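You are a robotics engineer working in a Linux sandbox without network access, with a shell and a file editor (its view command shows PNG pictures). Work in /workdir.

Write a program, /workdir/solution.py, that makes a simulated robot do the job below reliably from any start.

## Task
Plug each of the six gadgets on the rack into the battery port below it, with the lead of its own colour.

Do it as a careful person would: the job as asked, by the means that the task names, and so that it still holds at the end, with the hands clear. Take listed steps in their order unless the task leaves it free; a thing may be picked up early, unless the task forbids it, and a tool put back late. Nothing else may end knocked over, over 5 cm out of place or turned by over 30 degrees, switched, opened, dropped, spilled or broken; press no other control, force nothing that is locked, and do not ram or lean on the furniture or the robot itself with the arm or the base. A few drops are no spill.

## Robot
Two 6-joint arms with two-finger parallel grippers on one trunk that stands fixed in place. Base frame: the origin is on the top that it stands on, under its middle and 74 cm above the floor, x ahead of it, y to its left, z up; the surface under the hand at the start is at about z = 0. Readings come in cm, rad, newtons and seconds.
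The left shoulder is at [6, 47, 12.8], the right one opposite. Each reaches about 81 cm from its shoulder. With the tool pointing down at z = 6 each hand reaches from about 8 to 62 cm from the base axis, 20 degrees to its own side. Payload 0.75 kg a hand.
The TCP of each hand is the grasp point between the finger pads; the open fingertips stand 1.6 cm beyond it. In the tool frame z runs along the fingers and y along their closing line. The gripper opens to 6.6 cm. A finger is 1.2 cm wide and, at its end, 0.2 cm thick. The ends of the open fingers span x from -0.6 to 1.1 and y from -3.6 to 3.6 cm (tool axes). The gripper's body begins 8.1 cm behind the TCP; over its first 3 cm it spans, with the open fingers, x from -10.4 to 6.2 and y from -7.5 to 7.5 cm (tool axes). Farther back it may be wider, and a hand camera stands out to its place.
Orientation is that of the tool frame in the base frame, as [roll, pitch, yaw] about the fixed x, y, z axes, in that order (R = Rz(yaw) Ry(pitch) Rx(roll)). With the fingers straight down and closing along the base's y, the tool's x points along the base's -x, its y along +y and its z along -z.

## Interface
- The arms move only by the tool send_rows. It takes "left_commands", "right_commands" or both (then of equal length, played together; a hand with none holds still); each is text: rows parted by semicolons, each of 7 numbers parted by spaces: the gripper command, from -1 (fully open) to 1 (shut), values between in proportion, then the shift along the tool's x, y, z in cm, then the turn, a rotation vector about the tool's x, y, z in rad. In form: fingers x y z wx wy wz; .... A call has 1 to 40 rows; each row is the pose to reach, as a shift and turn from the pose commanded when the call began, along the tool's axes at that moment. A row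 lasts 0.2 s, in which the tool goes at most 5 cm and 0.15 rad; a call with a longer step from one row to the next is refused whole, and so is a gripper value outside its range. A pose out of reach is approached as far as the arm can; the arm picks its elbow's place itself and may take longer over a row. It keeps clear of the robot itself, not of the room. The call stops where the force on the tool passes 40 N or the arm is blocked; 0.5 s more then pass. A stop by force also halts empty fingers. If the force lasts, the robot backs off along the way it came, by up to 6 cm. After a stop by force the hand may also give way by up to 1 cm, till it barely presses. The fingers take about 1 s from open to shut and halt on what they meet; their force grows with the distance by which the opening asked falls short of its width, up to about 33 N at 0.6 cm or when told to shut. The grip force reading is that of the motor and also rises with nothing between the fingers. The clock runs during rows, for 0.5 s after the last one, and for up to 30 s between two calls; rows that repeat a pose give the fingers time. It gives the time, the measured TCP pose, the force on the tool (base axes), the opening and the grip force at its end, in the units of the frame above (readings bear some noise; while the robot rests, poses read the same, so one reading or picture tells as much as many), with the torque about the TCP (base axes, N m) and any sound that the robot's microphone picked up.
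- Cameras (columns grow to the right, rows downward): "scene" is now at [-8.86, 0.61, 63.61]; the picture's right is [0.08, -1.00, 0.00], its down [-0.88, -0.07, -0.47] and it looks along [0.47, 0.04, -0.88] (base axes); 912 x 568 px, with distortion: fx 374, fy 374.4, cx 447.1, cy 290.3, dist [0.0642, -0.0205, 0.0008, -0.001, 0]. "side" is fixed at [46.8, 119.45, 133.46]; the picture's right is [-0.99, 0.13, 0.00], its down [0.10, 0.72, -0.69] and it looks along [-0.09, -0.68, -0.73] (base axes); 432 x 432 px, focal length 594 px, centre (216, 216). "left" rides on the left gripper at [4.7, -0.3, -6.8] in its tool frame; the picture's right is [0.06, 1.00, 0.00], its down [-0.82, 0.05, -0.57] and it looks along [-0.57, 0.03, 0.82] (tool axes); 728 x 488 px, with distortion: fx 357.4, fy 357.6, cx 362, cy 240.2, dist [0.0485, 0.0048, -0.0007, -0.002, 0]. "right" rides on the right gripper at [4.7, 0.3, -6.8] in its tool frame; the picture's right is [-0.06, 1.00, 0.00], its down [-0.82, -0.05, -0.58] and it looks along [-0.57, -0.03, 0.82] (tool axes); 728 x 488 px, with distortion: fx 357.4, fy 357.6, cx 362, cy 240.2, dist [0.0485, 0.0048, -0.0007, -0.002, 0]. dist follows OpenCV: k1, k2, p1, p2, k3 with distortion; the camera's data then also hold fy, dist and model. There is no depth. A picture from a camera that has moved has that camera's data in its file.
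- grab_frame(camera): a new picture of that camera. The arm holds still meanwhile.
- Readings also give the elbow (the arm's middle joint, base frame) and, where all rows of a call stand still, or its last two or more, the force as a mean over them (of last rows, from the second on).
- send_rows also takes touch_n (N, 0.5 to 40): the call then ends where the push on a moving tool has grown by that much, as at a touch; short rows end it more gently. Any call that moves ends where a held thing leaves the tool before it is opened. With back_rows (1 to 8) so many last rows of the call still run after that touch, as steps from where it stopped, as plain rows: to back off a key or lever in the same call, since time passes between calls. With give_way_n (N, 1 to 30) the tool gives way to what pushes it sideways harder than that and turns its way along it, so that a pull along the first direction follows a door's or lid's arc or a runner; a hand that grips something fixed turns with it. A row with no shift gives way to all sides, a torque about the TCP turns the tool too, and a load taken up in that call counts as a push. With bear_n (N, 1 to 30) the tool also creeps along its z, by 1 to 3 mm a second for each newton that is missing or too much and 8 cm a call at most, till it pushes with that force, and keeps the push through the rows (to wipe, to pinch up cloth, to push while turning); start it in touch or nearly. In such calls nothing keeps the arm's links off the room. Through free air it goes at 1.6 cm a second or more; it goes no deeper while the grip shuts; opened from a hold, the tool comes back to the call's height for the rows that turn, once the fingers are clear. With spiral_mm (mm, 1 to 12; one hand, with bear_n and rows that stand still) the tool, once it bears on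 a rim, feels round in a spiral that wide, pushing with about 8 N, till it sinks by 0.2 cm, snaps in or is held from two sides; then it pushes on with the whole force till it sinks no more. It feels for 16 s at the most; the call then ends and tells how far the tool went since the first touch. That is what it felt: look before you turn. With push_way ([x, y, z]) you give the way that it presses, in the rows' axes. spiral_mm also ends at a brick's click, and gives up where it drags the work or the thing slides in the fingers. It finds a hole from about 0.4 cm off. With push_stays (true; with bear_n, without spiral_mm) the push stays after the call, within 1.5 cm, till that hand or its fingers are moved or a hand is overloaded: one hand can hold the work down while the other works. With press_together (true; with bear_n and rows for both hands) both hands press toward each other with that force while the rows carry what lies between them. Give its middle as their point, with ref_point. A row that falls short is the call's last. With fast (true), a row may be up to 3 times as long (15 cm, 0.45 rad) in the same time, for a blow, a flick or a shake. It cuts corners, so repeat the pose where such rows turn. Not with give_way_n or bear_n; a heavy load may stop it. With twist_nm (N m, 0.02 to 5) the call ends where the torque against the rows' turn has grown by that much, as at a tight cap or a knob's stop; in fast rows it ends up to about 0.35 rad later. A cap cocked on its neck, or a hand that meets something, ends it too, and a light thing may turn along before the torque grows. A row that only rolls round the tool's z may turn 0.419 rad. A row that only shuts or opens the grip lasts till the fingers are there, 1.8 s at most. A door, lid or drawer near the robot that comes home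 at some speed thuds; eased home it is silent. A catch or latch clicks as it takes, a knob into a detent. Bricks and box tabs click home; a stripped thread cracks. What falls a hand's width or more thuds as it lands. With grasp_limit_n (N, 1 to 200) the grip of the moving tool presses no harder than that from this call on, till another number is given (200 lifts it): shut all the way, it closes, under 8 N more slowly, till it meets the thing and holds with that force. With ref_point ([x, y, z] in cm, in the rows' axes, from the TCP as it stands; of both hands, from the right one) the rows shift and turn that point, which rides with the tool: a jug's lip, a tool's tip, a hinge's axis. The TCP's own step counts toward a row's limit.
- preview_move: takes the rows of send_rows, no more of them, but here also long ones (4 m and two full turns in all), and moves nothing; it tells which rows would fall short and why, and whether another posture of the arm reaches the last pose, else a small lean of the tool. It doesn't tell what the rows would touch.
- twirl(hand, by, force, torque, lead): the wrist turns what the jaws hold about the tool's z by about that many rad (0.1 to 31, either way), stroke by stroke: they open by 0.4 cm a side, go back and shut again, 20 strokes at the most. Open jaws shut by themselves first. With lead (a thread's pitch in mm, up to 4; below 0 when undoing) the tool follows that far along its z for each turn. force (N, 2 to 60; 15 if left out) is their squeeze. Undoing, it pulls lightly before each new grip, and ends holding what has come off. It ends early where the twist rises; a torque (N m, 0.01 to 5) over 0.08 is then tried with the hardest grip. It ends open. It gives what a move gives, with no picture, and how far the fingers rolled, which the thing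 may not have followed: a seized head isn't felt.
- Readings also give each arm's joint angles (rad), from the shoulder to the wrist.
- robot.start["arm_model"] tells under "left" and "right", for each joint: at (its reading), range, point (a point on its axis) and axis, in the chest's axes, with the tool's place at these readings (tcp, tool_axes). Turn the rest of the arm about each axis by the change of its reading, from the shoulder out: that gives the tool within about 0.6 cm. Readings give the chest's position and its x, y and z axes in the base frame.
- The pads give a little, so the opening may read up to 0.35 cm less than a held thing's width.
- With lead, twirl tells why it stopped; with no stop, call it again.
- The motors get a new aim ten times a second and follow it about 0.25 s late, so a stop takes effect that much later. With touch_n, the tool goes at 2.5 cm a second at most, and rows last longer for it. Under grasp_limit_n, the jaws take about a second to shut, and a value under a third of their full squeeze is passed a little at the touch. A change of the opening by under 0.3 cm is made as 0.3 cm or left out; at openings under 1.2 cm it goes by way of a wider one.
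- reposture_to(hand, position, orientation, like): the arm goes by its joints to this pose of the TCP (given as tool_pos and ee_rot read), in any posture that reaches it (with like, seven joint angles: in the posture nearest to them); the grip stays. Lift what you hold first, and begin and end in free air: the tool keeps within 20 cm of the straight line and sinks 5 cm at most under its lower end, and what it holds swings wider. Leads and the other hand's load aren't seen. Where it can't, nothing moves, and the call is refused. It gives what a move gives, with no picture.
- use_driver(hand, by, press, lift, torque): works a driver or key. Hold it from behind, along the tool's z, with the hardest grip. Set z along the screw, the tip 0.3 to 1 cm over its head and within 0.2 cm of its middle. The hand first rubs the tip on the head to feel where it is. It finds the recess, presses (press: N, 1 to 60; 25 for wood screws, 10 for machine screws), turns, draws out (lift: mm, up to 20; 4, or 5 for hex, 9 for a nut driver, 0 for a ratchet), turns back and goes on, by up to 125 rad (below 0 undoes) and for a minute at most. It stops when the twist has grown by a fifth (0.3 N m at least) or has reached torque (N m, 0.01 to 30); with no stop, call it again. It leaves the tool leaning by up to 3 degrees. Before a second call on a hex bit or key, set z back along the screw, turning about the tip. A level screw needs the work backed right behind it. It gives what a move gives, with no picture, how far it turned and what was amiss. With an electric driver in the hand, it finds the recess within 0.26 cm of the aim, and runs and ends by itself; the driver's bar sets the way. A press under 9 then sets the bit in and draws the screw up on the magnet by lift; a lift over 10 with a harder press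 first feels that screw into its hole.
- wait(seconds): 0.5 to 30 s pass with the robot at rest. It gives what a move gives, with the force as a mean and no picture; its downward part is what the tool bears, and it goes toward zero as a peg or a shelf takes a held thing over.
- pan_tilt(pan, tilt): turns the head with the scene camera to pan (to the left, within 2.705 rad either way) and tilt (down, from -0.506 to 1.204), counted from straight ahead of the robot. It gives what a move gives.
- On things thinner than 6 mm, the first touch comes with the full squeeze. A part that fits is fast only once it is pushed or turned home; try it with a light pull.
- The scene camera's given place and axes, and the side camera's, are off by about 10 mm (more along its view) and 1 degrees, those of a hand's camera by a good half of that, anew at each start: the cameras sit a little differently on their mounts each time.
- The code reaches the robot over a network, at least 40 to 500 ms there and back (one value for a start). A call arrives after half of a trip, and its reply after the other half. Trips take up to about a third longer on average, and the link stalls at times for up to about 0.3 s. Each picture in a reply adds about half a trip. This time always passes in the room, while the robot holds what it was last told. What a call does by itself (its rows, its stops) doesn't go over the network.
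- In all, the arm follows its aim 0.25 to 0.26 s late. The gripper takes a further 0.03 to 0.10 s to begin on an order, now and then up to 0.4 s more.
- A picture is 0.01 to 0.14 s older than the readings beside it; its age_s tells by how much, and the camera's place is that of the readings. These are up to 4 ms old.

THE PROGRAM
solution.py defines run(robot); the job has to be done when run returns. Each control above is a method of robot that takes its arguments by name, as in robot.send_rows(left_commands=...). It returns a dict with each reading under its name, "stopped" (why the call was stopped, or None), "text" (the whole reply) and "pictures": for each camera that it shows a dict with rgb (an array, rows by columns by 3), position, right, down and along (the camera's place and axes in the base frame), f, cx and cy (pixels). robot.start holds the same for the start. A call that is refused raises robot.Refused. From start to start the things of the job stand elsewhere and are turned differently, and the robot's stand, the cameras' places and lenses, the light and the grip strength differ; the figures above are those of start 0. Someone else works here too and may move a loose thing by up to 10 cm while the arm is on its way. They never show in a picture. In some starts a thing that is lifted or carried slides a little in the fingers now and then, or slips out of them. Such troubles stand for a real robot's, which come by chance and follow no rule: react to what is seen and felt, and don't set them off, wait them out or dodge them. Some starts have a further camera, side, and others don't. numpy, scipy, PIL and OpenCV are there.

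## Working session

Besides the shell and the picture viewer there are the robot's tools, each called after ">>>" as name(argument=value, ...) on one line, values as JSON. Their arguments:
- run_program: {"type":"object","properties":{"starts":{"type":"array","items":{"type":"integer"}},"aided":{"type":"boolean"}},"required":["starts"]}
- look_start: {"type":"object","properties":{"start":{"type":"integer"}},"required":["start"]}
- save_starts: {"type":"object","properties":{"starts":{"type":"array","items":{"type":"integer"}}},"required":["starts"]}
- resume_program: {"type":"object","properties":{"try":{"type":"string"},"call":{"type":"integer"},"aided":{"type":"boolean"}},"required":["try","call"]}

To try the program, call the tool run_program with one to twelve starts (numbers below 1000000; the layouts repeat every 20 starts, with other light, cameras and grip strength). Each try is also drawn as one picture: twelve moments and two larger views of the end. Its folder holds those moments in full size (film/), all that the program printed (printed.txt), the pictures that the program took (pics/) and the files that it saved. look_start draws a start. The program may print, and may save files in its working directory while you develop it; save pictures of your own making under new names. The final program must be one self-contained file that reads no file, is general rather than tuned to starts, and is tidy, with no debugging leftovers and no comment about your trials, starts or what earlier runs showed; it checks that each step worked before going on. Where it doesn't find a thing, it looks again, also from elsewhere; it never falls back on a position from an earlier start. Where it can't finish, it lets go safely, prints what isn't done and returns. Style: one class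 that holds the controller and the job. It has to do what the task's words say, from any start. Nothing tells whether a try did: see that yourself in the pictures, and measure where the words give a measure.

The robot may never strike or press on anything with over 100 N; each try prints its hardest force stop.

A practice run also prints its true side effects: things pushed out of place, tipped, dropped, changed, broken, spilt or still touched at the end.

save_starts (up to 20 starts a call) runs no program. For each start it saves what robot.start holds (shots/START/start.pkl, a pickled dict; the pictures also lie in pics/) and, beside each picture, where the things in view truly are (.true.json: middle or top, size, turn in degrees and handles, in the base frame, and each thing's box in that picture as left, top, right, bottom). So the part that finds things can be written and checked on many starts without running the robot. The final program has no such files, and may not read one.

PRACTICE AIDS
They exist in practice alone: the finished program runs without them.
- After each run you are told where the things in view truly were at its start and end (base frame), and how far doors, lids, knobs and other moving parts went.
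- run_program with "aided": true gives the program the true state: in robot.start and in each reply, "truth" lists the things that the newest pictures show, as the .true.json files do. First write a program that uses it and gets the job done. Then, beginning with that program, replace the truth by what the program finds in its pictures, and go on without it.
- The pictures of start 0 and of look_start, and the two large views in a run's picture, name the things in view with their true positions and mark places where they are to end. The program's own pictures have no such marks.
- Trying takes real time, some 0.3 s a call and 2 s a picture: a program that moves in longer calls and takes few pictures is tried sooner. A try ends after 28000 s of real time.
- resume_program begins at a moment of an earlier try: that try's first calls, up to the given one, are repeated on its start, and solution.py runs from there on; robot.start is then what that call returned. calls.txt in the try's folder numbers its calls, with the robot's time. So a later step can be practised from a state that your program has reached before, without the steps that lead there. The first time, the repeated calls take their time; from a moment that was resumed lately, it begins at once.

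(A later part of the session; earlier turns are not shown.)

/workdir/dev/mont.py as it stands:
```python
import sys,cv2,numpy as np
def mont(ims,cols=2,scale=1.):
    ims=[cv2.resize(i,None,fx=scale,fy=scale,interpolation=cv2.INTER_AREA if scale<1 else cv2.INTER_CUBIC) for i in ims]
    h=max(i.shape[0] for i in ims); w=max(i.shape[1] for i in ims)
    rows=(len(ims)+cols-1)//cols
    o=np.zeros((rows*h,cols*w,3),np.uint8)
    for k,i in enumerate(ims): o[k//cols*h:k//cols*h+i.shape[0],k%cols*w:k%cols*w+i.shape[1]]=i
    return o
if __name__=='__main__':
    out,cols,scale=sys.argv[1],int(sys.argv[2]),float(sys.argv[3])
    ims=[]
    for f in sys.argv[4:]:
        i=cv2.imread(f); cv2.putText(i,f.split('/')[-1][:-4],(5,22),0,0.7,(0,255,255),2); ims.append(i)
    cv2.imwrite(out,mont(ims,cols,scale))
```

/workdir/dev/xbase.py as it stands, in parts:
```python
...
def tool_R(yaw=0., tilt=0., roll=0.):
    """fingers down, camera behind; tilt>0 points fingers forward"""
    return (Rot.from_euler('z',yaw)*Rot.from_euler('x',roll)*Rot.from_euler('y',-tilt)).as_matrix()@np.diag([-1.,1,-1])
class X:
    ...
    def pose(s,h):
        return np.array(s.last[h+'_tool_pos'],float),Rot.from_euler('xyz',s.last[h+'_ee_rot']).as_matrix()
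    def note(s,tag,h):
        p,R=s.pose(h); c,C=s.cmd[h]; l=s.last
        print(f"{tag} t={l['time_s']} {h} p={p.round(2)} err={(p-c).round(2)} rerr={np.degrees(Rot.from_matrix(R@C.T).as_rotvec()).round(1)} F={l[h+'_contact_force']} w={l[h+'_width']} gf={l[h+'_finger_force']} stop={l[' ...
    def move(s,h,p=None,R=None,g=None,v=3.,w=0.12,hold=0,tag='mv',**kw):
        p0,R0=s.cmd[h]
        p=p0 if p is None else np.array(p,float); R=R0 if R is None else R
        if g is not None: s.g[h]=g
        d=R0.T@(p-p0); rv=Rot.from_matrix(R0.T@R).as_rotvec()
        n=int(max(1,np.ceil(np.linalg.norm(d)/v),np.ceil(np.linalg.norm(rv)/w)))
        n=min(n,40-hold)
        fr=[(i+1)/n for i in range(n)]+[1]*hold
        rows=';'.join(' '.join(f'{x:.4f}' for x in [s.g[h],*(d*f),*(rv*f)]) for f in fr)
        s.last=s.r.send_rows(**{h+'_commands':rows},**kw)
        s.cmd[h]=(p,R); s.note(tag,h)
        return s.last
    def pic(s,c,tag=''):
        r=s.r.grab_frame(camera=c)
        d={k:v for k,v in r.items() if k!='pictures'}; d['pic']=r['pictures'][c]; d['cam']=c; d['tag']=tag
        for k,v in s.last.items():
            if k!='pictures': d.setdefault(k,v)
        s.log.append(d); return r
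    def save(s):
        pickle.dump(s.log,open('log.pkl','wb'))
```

View /workdir/runs/002_start0/film.png

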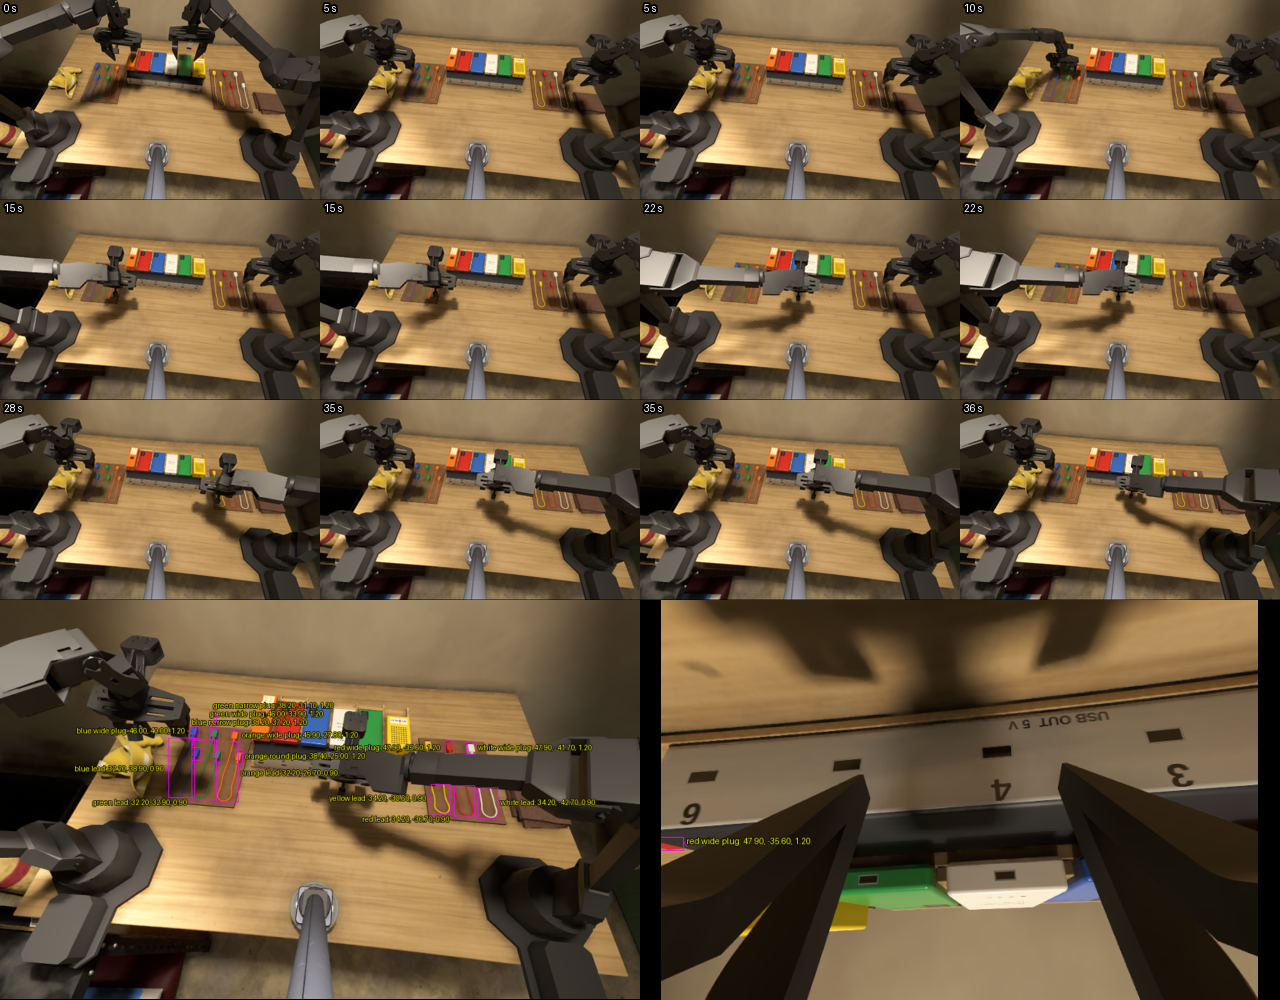

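```bash
cd /workdir; cat > dev/showlog.py <<'E'
import sys,cv2,pickle,numpy as np
sys.path.insert(0,'/workdir/dev')
from mont import mont
L=pickle.load(open(sys.argv[1]+'/log.pkl','rb'))
out,cols,scale=sys.argv[2],int(sys.argv[3]),float(sys.argv[4])
idx=eval(sys.argv[5]) if len(sys.argv)>5 else range(len(L))
ims=[]
for k in idx:
    i=L[k]['pic']['rgb'][:,:,::-1]
    if L[k]['cam'] in('left','right'): i=i[::-1,::-1]
    i=i.copy(); cv2.putText(i,f"{k} {L[k]['cam']} {L[k]['tag']}",(5,22),0,0.7,(0,255,255),2); ims.append(i)
cv2.imwrite(out,mont(ims,cols,scale))
E
python3 dev/showlog.py runs/002_start0 /tmp/m0.png 2 1 "range(1,7)"; python3 dev/showlog.py runs/002_start0 /tmp/m1.png 2 1 "range(7,13)"; python3 dev/showlog.py runs/002_start0 /tmp/m2.png 2 1 "range(13,19)"
```

```text
(no output)
```

View /tmp/m0.png

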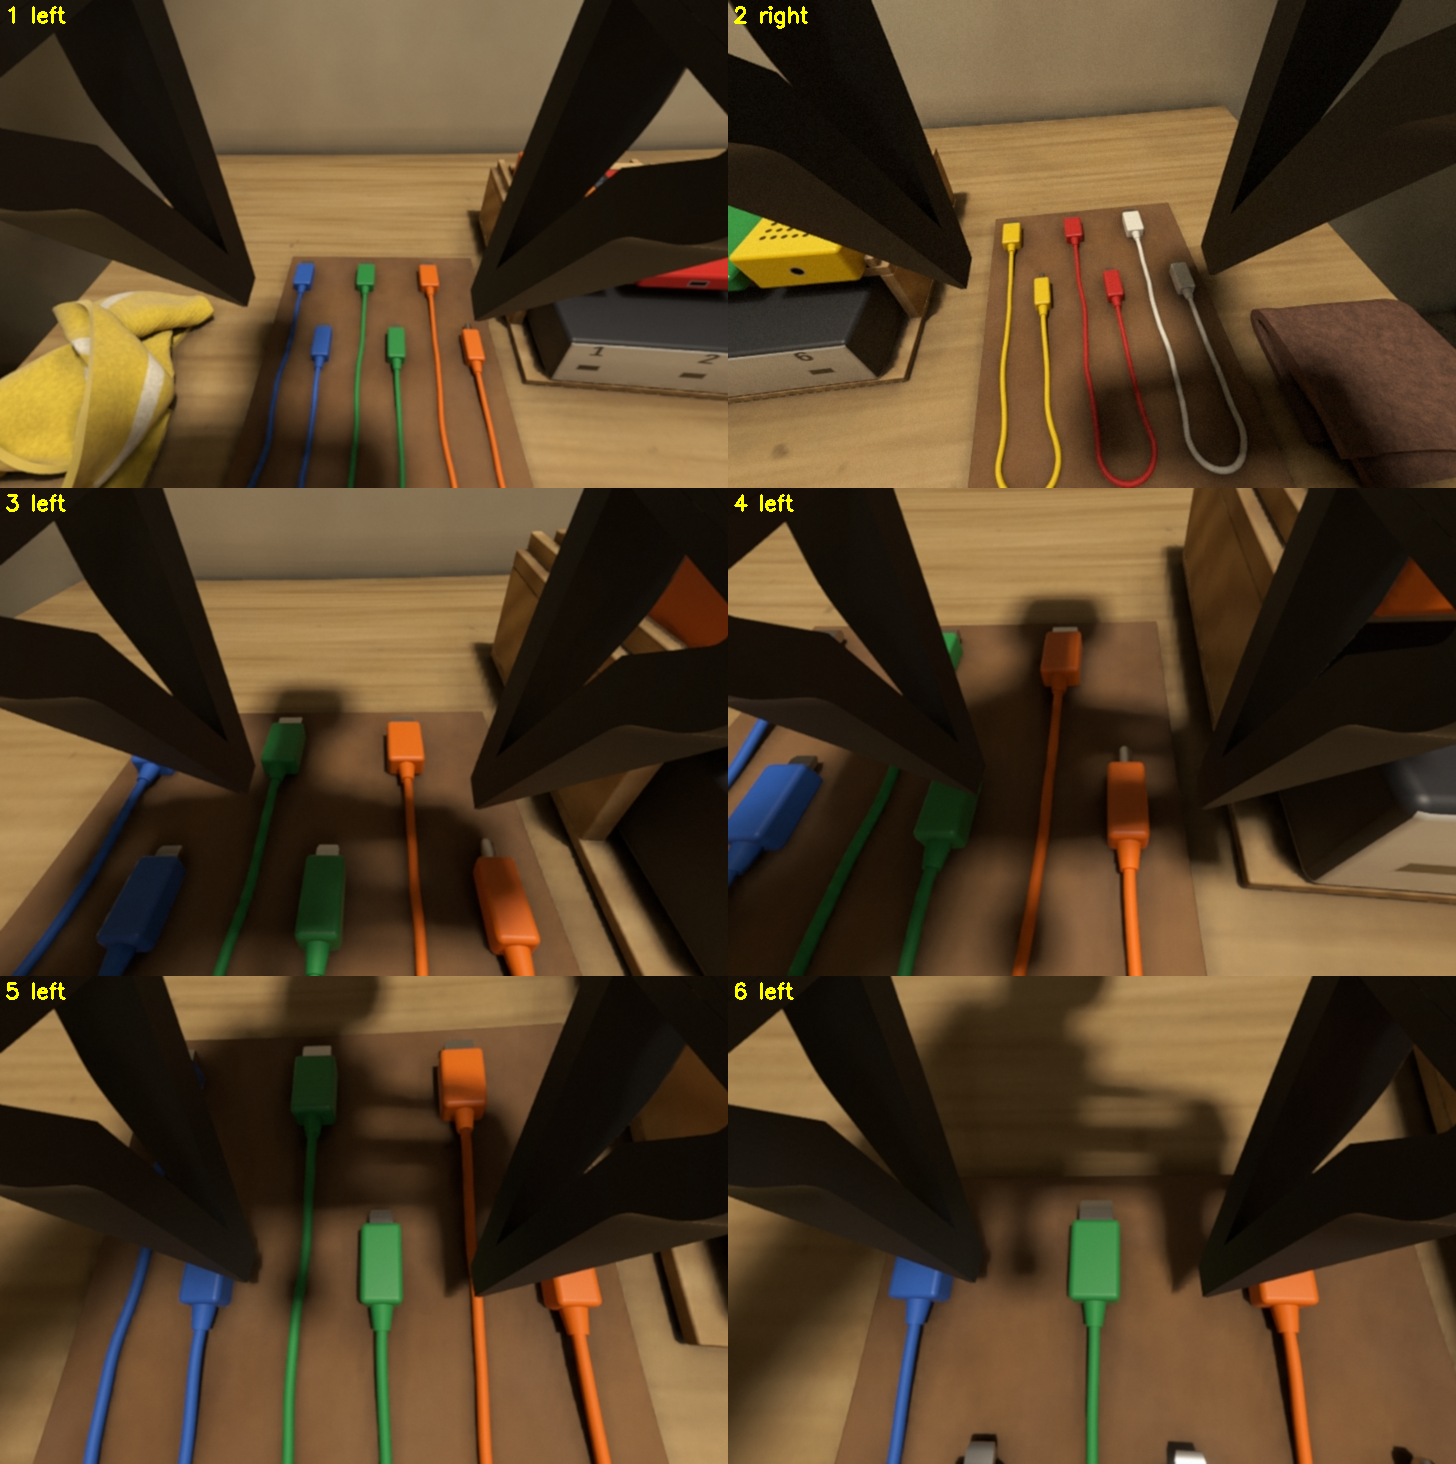

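View /tmp/m1.png

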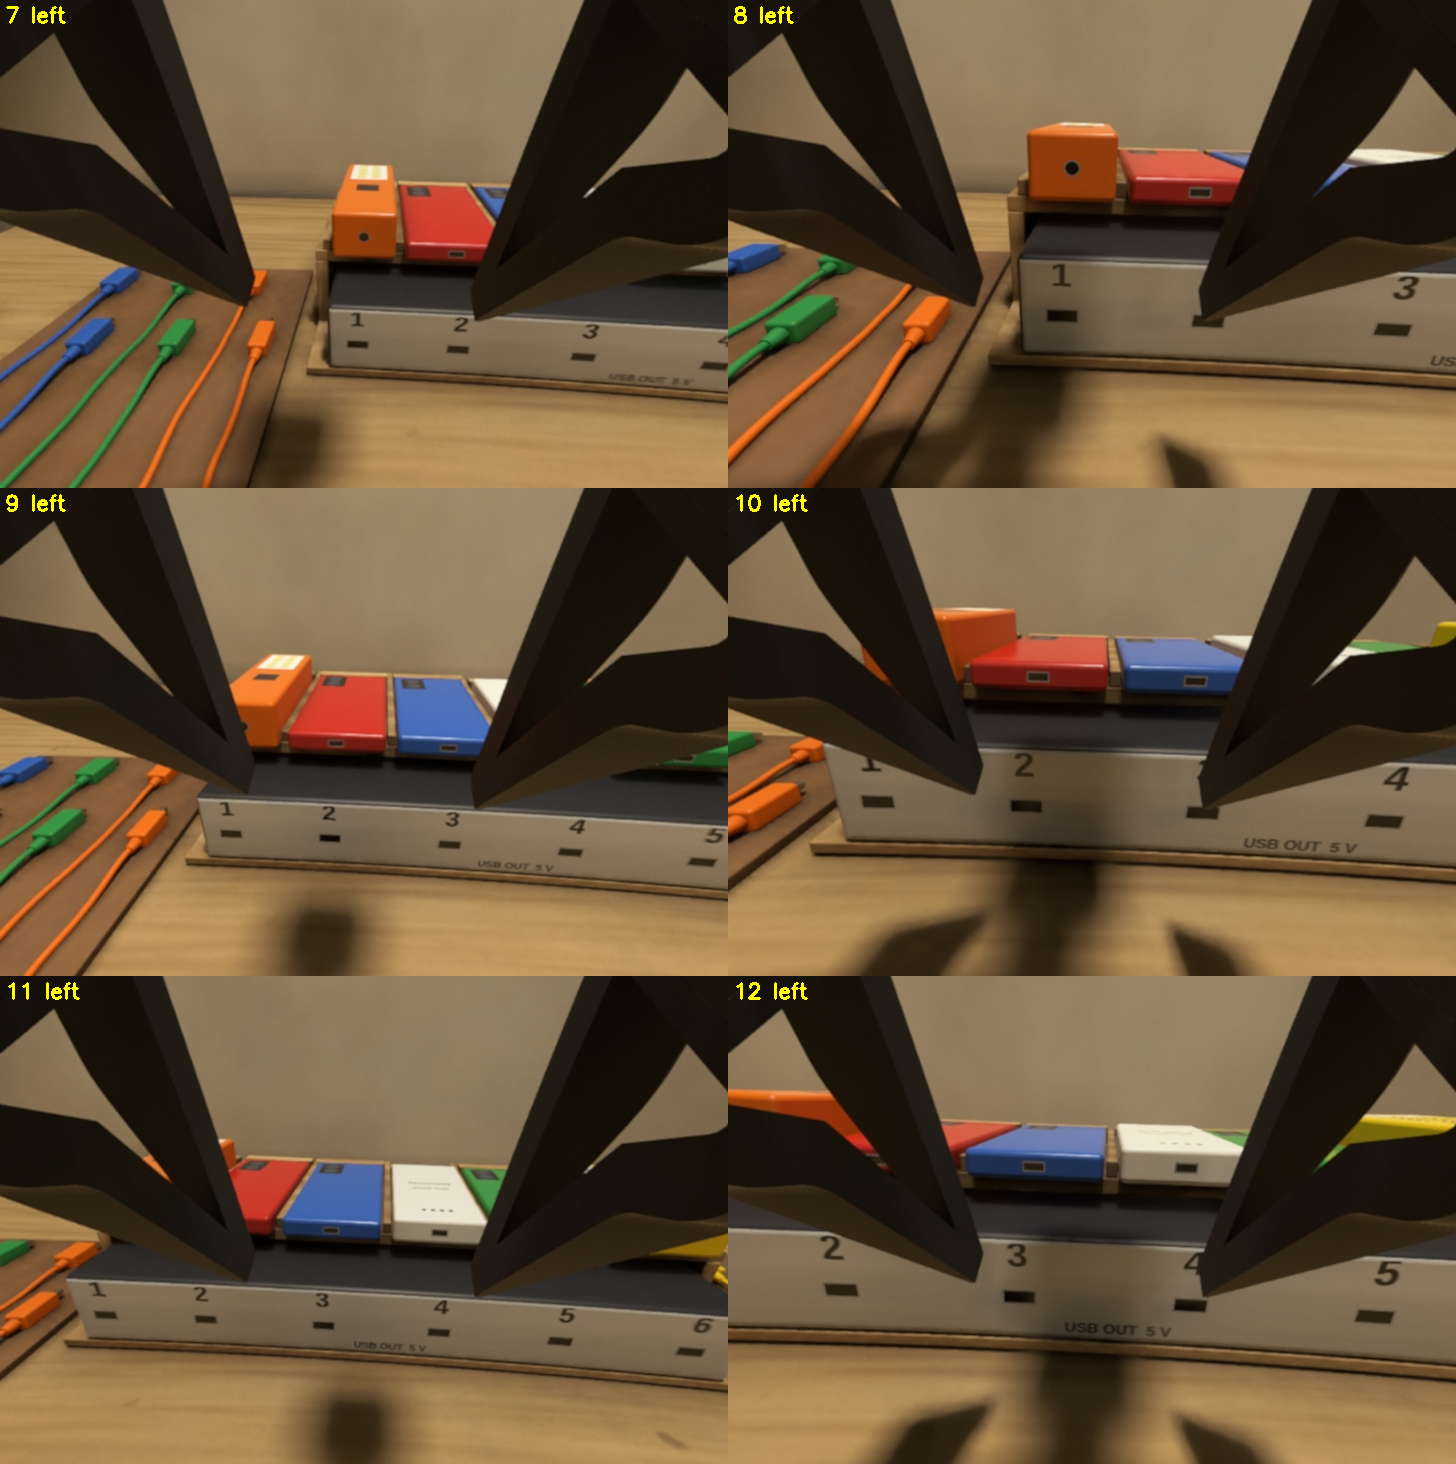

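View /tmp/m2.png

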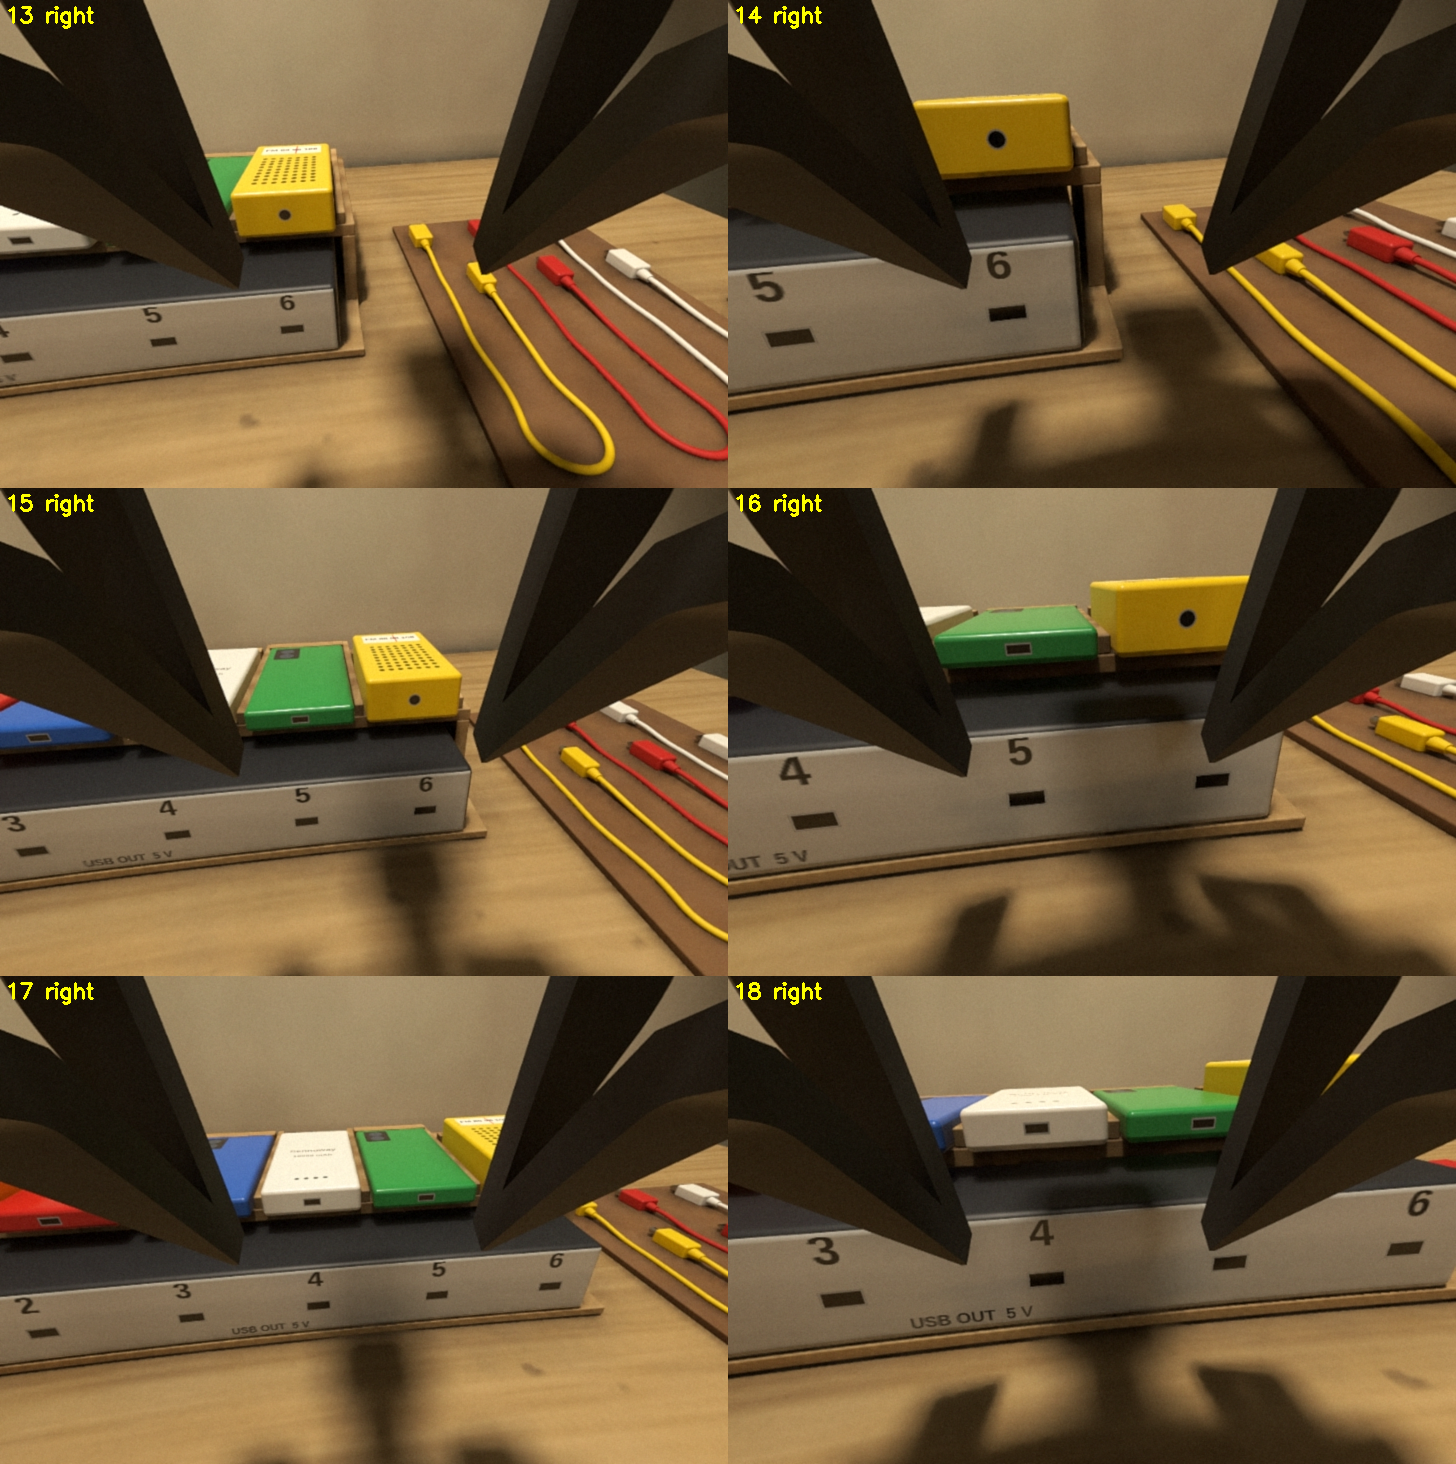

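```bash
cd /workdir; cat > dev/ba0.py <<'E'
import pickle,numpy as np,cv2
from scipy.optimize import least_squares
from scipy.spatial.transform import Rotation as Rot
np.set_printoptions(precision=2,suppress=True,linewidth=150)
L=pickle.load(open('runs/002_start0/log.pkl','rb'))
O={7:dict(A1=(357,344),A2=(457,349),A3=(583,357),A4=(713,365),G1=(363,237),G2=(457,254),TL=(329,308),BL=(331,365),PL=(308,369),OTR=(396,214),OBR=(395,258),OBL=(334,256),OTL=(332,213)),
8:dict(A1=(334,316),A3=(664,329),G1=(344,168),G2=(472,192),TL=(293,259),BL=(297,352),PL=(262,355),OTL=(300,134),OTR=(389,134),OBR=(388,200),OBL=(302,199)),
9:dict(A1=(231,346),A2=(329,350),A3=(449,357),A4=(570,364),A5=(702,373),G2=(336,255),G3=(449,260),TL=(198,310),BL=(208,365),PL=(186,370)),
10:dict(A1=(149,314),A2=(298,318),A4=(656,333),G2=(310,189),G3=(467,193),BL=(119,351),PL=(83,354)),
11:dict(A1=(105,339),A2=(205,343),A3=(323,349),A4=(439,356),A5=(560,365),A6=(690,375),G3=(331,254),G4=(439,256),TL=(67,303),BL=(89,360),PL=(66,364)),
12:dict(A2=(113,314),A3=(291,321),A4=(462,329),A5=(647,340),G3=(305,190),G4=(458,192)),
13:dict(A4=(17,357),A5=(163,342),A6=(291,328),G6=(285,215),G4=(20,240),TR=(336,286),BR=(337,347),PR=(363,350)),
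14:dict(A5=(62,338),A6=(279,313),G6=(268,140),TR=(348,239),BR=(354,346),PR=(393,349)),
15:dict(A3=(33,363),A4=(177,346),A5=(306,333),A6=(425,322),G3=(39,249),G5=(300,231),G6=(414,212),TR=(470,280),BR=(463,339),PR=(486,343)),
16:dict(A4=(86,333),A5=(299,310),A6=(484,292),G5=(290,161),G6=(459,131),BR=(541,327),PR=(576,330)),
17:dict(A2=(43,357),A3=(191,341),A4=(318,329),A5=(437,319),A6=(550,310),G2=(49,244),G4=(312,225),G5=(426,221),TR=(600,272),BR=(581,330),PR=(603,333)),
18:dict(A3=(114,323),A4=(318,303),A5=(501,287),A6=(677,272),G4=(308,152),G5=(475,147))}
names=sorted({n for o in O.values() for n in o}); ks=list(O)
def proj(P,pic,d):
    R=Rot.from_rotvec(d[3:]).as_matrix()@np.stack([pic['right'],pic['down'],pic['along']],1)
    q=(P-pic['position']-d[:3])@R
    K=np.array([[pic['f'],0,pic['cx']],[0,pic['fy'],pic['cy']],[0,0,1]])
    return cv2.projectPoints(q,np.zeros(3),np.zeros(3),K,pic['dist'])[0][:,0]
def res(x):
    P=x[:3*len(names)].reshape(-1,3); D=x[3*len(names):].reshape(-1,6); r=[]
    for k,d in zip(ks,D[2:]):
        uv=np.array([727,487])-np.array(list(O[k].values()))
        r+= [(proj(P[[names.index(n) for n in O[k]]],L[k]['pic'],d+D[int(k>12)])-uv).ravel(), d/[.2,.2,.2,.01,.01,.01]]
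    r+=[(D[:2]/[.7,.7,.7,.05,.05,.05]).ravel()]
    return np.concatenate(r)
x=np.r_[np.tile([40.,0,4],len(names)),np.zeros(6*len(ks)+12)]
s=least_squares(res,x,loss='soft_l1'); x=s.x
print(np.std(s.fun))
P=dict(zip(names,x[:3*len(names)].reshape(-1,3)))
ey=P['A1']-P['A6']; ey/=np.linalg.norm(ey); ez=P['TL']+P['TR']-P['BL']-P['BR']; ez-=ey*(ez@ey); ez/=np.linalg.norm(ez); R=np.stack([np.cross(ey,ez),ey,ez],1); o=(P['BL']+P['BR'])/2
print(R)
for n in names: print(n,P[n],(P[n]-o)@R)
D=x[3*len(names):].reshape(-1,6); print(np.c_[D[:,:3],np.degrees(D[:,3:])])
E
python3 dev/ba0.py
```

```text
0.4172876660341257
[[ 1.    0.03  0.04]
 [-0.03  1.    0.  ]
 [-0.04 -0.    1.  ]]
A1 [36.45 18.32  3.02] [-0.23 18.22  2.  ]
A2 [36.28 11.96  3.04] [-0.23 11.86  2.  ]
A3 [36.06  4.4   3.07] [-0.27  4.29  2.01]
A4 [35.9  -2.85  3.07] [-0.23 -2.96  2.01]
A5 [ 35.69 -10.12   3.09] [ -0.25 -10.23   2.01]
A6 [ 35.52 -17.26   3.1 ] [ -0.23 -17.37   2.  ]
BL [36.7  20.08  0.99] [ 0.05 19.99 -0.02]
BR [ 35.57 -19.88   1.12] [ -0.05 -19.99   0.02]
G1 [40.1  18.11  8.98] [ 3.2  18.09  8.09]
G2 [39.98 11.83  7.98] [ 3.28 11.81  7.08]
G3 [39.82  4.29  7.98] [3.31 4.27 7.06]
G4 [39.64 -2.95  8.17] [ 3.31 -2.97  7.24]
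G5 [ 39.52 -10.21   7.92] [  3.4  -10.23   6.98]
G6 [ 39.35 -17.37   8.67] [  3.38 -17.4    7.72]
OBL [40.33 20.18  7.38] [ 3.43 20.17  6.5 ]
OBR [40.07 15.91  7.49] [ 3.28 15.89  6.6 ]
OTL [40.56 20.23 10.46] [ 3.55 20.22  9.59]
OTR [40.33 16.   10.58] [ 3.42 15.99  9.7 ]
PL [36.68 21.65  0.75] [-0.   21.56 -0.26]
PR [ 35.5  -21.43   0.75] [ -0.06 -21.54  -0.35]
TL [36.68 20.08  5.57] [-0.14 19.98  4.56]
TR [ 35.92 -20.01   5.54] [  0.14 -20.12   4.45]
[[-0.72 -0.33  0.4   0.49 -4.03 -2.11]
 [ 0.72  0.33 -0.4  -0.04  0.95 -4.4 ]
 [ 0.08  0.04 -0.02  0.1  -0.21  0.05]
 [-0.1   0.01 -0.03  0.16  0.19 -0.87]
 [ 0.08  0.04 -0.   -0.12 -0.13  0.26]
 [-0.09 -0.06 -0.03  0.02  0.07 -0.39]
 [ 0.05  0.    0.06 -0.15 -0.11  0.71]
 [-0.08 -0.05  0.05  0.01  0.09  0.01]
 [-0.05  0.02 -0.02 -0.11  0.19  0.14]
 [ 0.15  0.04 -0.04  0.46 -0.05 -0.16]
 [-0.08 -0.06 -0.   -0.18  0.03  0.14]
 [ 0.09  0.03 -0.04  0.23 -0.15 -0.26]
 [-0.05  0.02  0.03 -0.5   0.11  0.1 ]
 [ 0.01 -0.03  0.04  0.09 -0.09 -0.07]]
```

```bash
cd /workdir; cat >> dev/xbase.py <<'E'
    def rec(s,h,tag):
        d={k:v for k,v in s.last.items() if k not in('pictures','text')}; d['cmd']=s.cmd[h]; d['tag']=tag; d['hand']=h
        s.__dict__.setdefault('recs',[]).append(d); pickle.dump(s.recs,open('recs.pkl','wb'))
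E
sed -i 's/s.cmd\[h\]=(p,R); s.note(tag,h)/s.cmd[h]=(p,R); s.note(tag,h); s.rec(h,tag)/' dev/xbase.py
cat dev/xbase.py > solution.py; cat >> solution.py <<'E'
def run(robot):
    x=X(robot); t0=time.time()
    def tr(r,c):
        for t in r.get('truth') or []:
            if t['name'].startswith(c): print('   ',t)
    x.move('right',[28,-30,20],tool_R(0,0.2))
    x.move('left',[22,5,16],tool_R(0,-0.3))
    for g in (-1,0,0.5,1):
        x.move('left',g=g,hold=2); x.pic('left',f'fing{g}')
    x.move('left',[30,5,6],tool_R(0,0.2),g=0.)
    for ax in range(3):
        for st in [.1]*6+[-.1]*8+[.2]:
            p=x.cmd['left'][0].copy(); p[ax]+=st
            x.move('left',p,tag=f'step{ax}')
    x.last=robot.wait(seconds=3); x.note('wait','left'); print(x.last['text'])
    x.move('left',[30,34,12],tool_R(0,0.2))
    x.move('left',[45.6,34,6],tool_R(0,0.2)); x.pic('left')
    x.move('left',[45.6,34,3.5],tool_R(0,0.2)); x.pic('left')
    r=x.move('left',[45.6,34,1.0],tool_R(0,0.2),v=0.2,touch_n=4,tag='touch'); print(r['text']); x.pic('left')
    x.cmd['left']=(x.pose('left')[0],x.cmd['left'][1])
    x.move('left',tag='null')
    x.move('left',x.cmd['left'][0]+[0,0,.15])
    r=x.move('left',g=1,hold=2); print(r['text']); tr(x.pic('left'),'green')
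    x.move('left',[45,34,12]); x.pic('left'); tr(x.pic('scene'),'green')
    print(time.time()-t0)
    x.move('left',[35,34,25]); tr(x.pic('scene'),'green')
    x.move('left',[33,32,40]); tr(x.pic('side'),'green')
    x.move('left',[30,15,40]); tr(x.pic('side'),'green')
    x.move('left',[30,0,40]); tr(x.pic('side'),'green')
    x.move('left',[28,0,33],v=1); tr(x.pic('side'),'green')
    x.move('left',[20,0,25],v=1); tr(x.pic('scene'),'green')
    x.move('left',[17,4,12],v=1); tr(x.pic('scene'),'green')
    x.move('left',[29,5,8],v=1); tr(x.pic('scene'),'green');x.pic('left')
    x.move('right',[31,-10,12],tool_R(1.57,0.6)); x.pic('right')
    print(time.time()-t0)
    x.save()
E
```

```text
(no output)
```

>>> run_program(starts=[0], aided=true)

```text
start 0: the program ran to its end; ended at 94 s after 90 calls; force stops 0; side effects: charge green lead a is still touched; picture: runs/003_start0/film.png
truly, at the start (base frame, cm): orange lead middle [32.2, 26.7, 0.9]; orange wide plug middle [45.9, 27.8, 1.2], turned -90.0 degrees; orange round plug middle [38.4, 25.0, 1.2], turned -90.0 degrees; red lead middle [34.2, -36.7, 0.9]; red wide plug middle [47.9, -35.6, 1.2], turned -90.0 degrees; red narrow plug middle [40.2, -38.4, 1.2], turned -90.0 degrees; blue lead middle [32.2, 38.9, 0.9]; blue wide plug middle [46.0, 40.0, 1.2], turned -90.0 degrees; blue narrow plug middle [38.2, 37.2, 1.2], turned -90.0 degrees; white lead middle [34.2, -42.7, 0.9]; white wide plug middle [47.9, -41.7, 1.2], turned -90.0 degrees; white narrow plug middle [40.2, -44.5, 1.2], turned -90.0 degrees; green lead middle [32.2, 32.9, 0.9]; green wide plug middle [46.0, 33.9, 1.2], turned -90.0 degrees; green narrow plug middle [38.2, 31.1, 1.2], turned -90.0 degrees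; yellow lead middle [34.2, -30.6, 0.9]
truly, at the end (base frame, cm): orange lead middle [32.2, 26.7, 0.9]; orange wide plug middle [46.0, 27.8, 1.2], turned -90.0 degrees; orange round plug middle [38.4, 25.0, 1.2], turned -90.0 degrees; red lead middle [34.2, -36.7, 0.9]; red wide plug middle [47.9, -35.6, 1.2], turned -90.0 degrees; red narrow plug middle [40.2, -38.4, 1.2], turned -90.0 degrees; blue lead middle [32.2, 38.9, 0.9]; blue wide plug middle [45.9, 40.0, 1.2], turned -90.0 degrees; blue narrow plug middle [38.2, 37.2, 1.2], turned -90.0 degrees; white lead middle [34.2, -42.7, 0.9]; white wide plug middle [47.9, -41.7, 1.2], turned -90.0 degrees; white narrow plug middle [40.2, -44.5, 1.2], turned -90.0 degrees; green lead middle [16.0, 19.6, 2.1]; green wide plug middle [29.3, 20.0, 6.9], turned -93.0 degrees; green narrow plug middle [21.1, 17.6, 0.6], turned -78.0 degrees; yellow lead middle [34.2, -30.6, 0.9]
 89.0, 'tilt': 13, 'foot_top_z': [4.4, 8.9]}
mv t=79.1 left p=[28.14 15.06 32.61] err=[ 0.14 15.06 -0.39] rerr=[0.7 0.2 0.1] F=[4.5, -6.9, 4.9] w=1.58 gf=32.6 stop=None pics=[]
    {'name': 'green lead', 'centre': [21.2, 18.3, 18.4], 'corners': [[19.2, 22.4, 15.3], [19.2, 22.4, 15.3], [26.3, 14.7, 31.4], [26.7, 14.7, 31.4]], 'top_z': 31.4}
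    {'name': 'green wide plug', 'centre': [28.7, 14.7, 31.5], 'size': [1.7, 1.2, 4.5], 'yaw': -90.0, 'tilt': 92, 'foot_top_z': [30.8, 32.2]}
    {'name': 'green narrow plug', 'centre': [22.7, 17.7, 2.0], 'size': [1.4, 1.2, 4.2], 'yaw': 94.0, 'tilt': 24, 'foot_top_z': [-0.3, 4.3]}
mv t=82.4 left p=[20.   15.08 24.66] err=[ 0.   15.08 -0.34] rerr=[ 0.6  0.1 -0.1] F=[1.9, -7.2, 2.6] w=1.58 gf=33.4 stop=None pics=[]
    {'name': 'green lead', 'centre': [13.1, 16.7, 11.2], 'corners': [[8.3, 18.4, 8.2], [8.3, 18.3, 7.2], [18.7, 14.7, 23.5], [19.6, 17.4, 1.5]], 'top_z': 23.5}
    {'name': 'green wide plug', 'centre': [20.7, 14.6, 23.6], 'size': [1.7, 1.2, 4.5], 'yaw': -91.0, 'tilt': 92, 'foot_top_z': [22.9, 24.3]}
    {'name': 'green narrow plug', 'centre': [21.4, 17.7, 1.0], 'size': [1.4, 1.2, 4.2], 'yaw': -173.0, 'tilt': 76, 'foot_top_z': [-0.2, 2.2]}
mv t=86.1 left p=[17.02 19.15 11.82] err=[ 0.02 15.15 -0.18] rerr=[ 0.3 -0.2  0.1] F=[2.1, -6.2, 0.0] w=1.58 gf=32.6 stop=None pics=[]
    {'name': 'green lead', 'centre': [9.7, 18.8, 4.7], 'corners': [[4.0, 19.8, 6.4], [3.8, 19.3, 4.3], [19.2, 17.6, 0.9], [19.2, 17.6, 0.9]], 'top_z': 10.6}
    {'name': 'green wide plug', 'centre': [17.7, 18.6, 10.7], 'size': [1.7, 1.2, 4.5], 'yaw': -92.0, 'tilt': 92, 'foot_top_z': [10.0, 11.4]}
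    {'name': 'green narrow plug', 'centre': [21.1, 17.7, 0.8], 'size': [1.4, 1.2, 4.2], 'yaw': -175.0, 'tilt': 87, 'foot_top_z': [0.0, 1.6]}
mv t=89.6 left p=[28.76 20.42  8.07] err=[-0.24 15.42  0.07] rerr=[ 0.1 -0.1  0. ] F=[-3.9, 3.2, -0.3] w=1.58 gf=33.1 stop=None pics=[]
    {'name': 'green lead', 'centre': [16.0, 19.6, 2.1], 'corners': [[9.0, 21.4, 0.4], [8.9, 18.2, 0.2], [27.3, 20.1, 6.9], [27.3, 20.1, 6.9]], 'top_z': 6.9}
    {'name': 'green wide plug', 'centre': [29.3, 20.0, 6.9], 'size': [1.7, 1.2, 4.5], 'yaw': -93.0, 'tilt': 91, 'foot_top_z': [6.3, 7.6]}
    {'name': 'green narrow plug', 'centre': [21.1, 17.6, 0.6], 'size': [1.4, 1.2, 4.2], 'yaw': -78.0, 'tilt': 90, 'foot_top_z': [0.0, 1.2]}
mv t=93.7 right p=[30.57 -9.97 11.91] err=[-0.43  0.03 -0.09] rerr=[-0.3  0.4  0.7] F=[-4.2, -4.3, 0.7] w=6.6 gf=0.1 stop=None pics=[]
105.84782934188843
```

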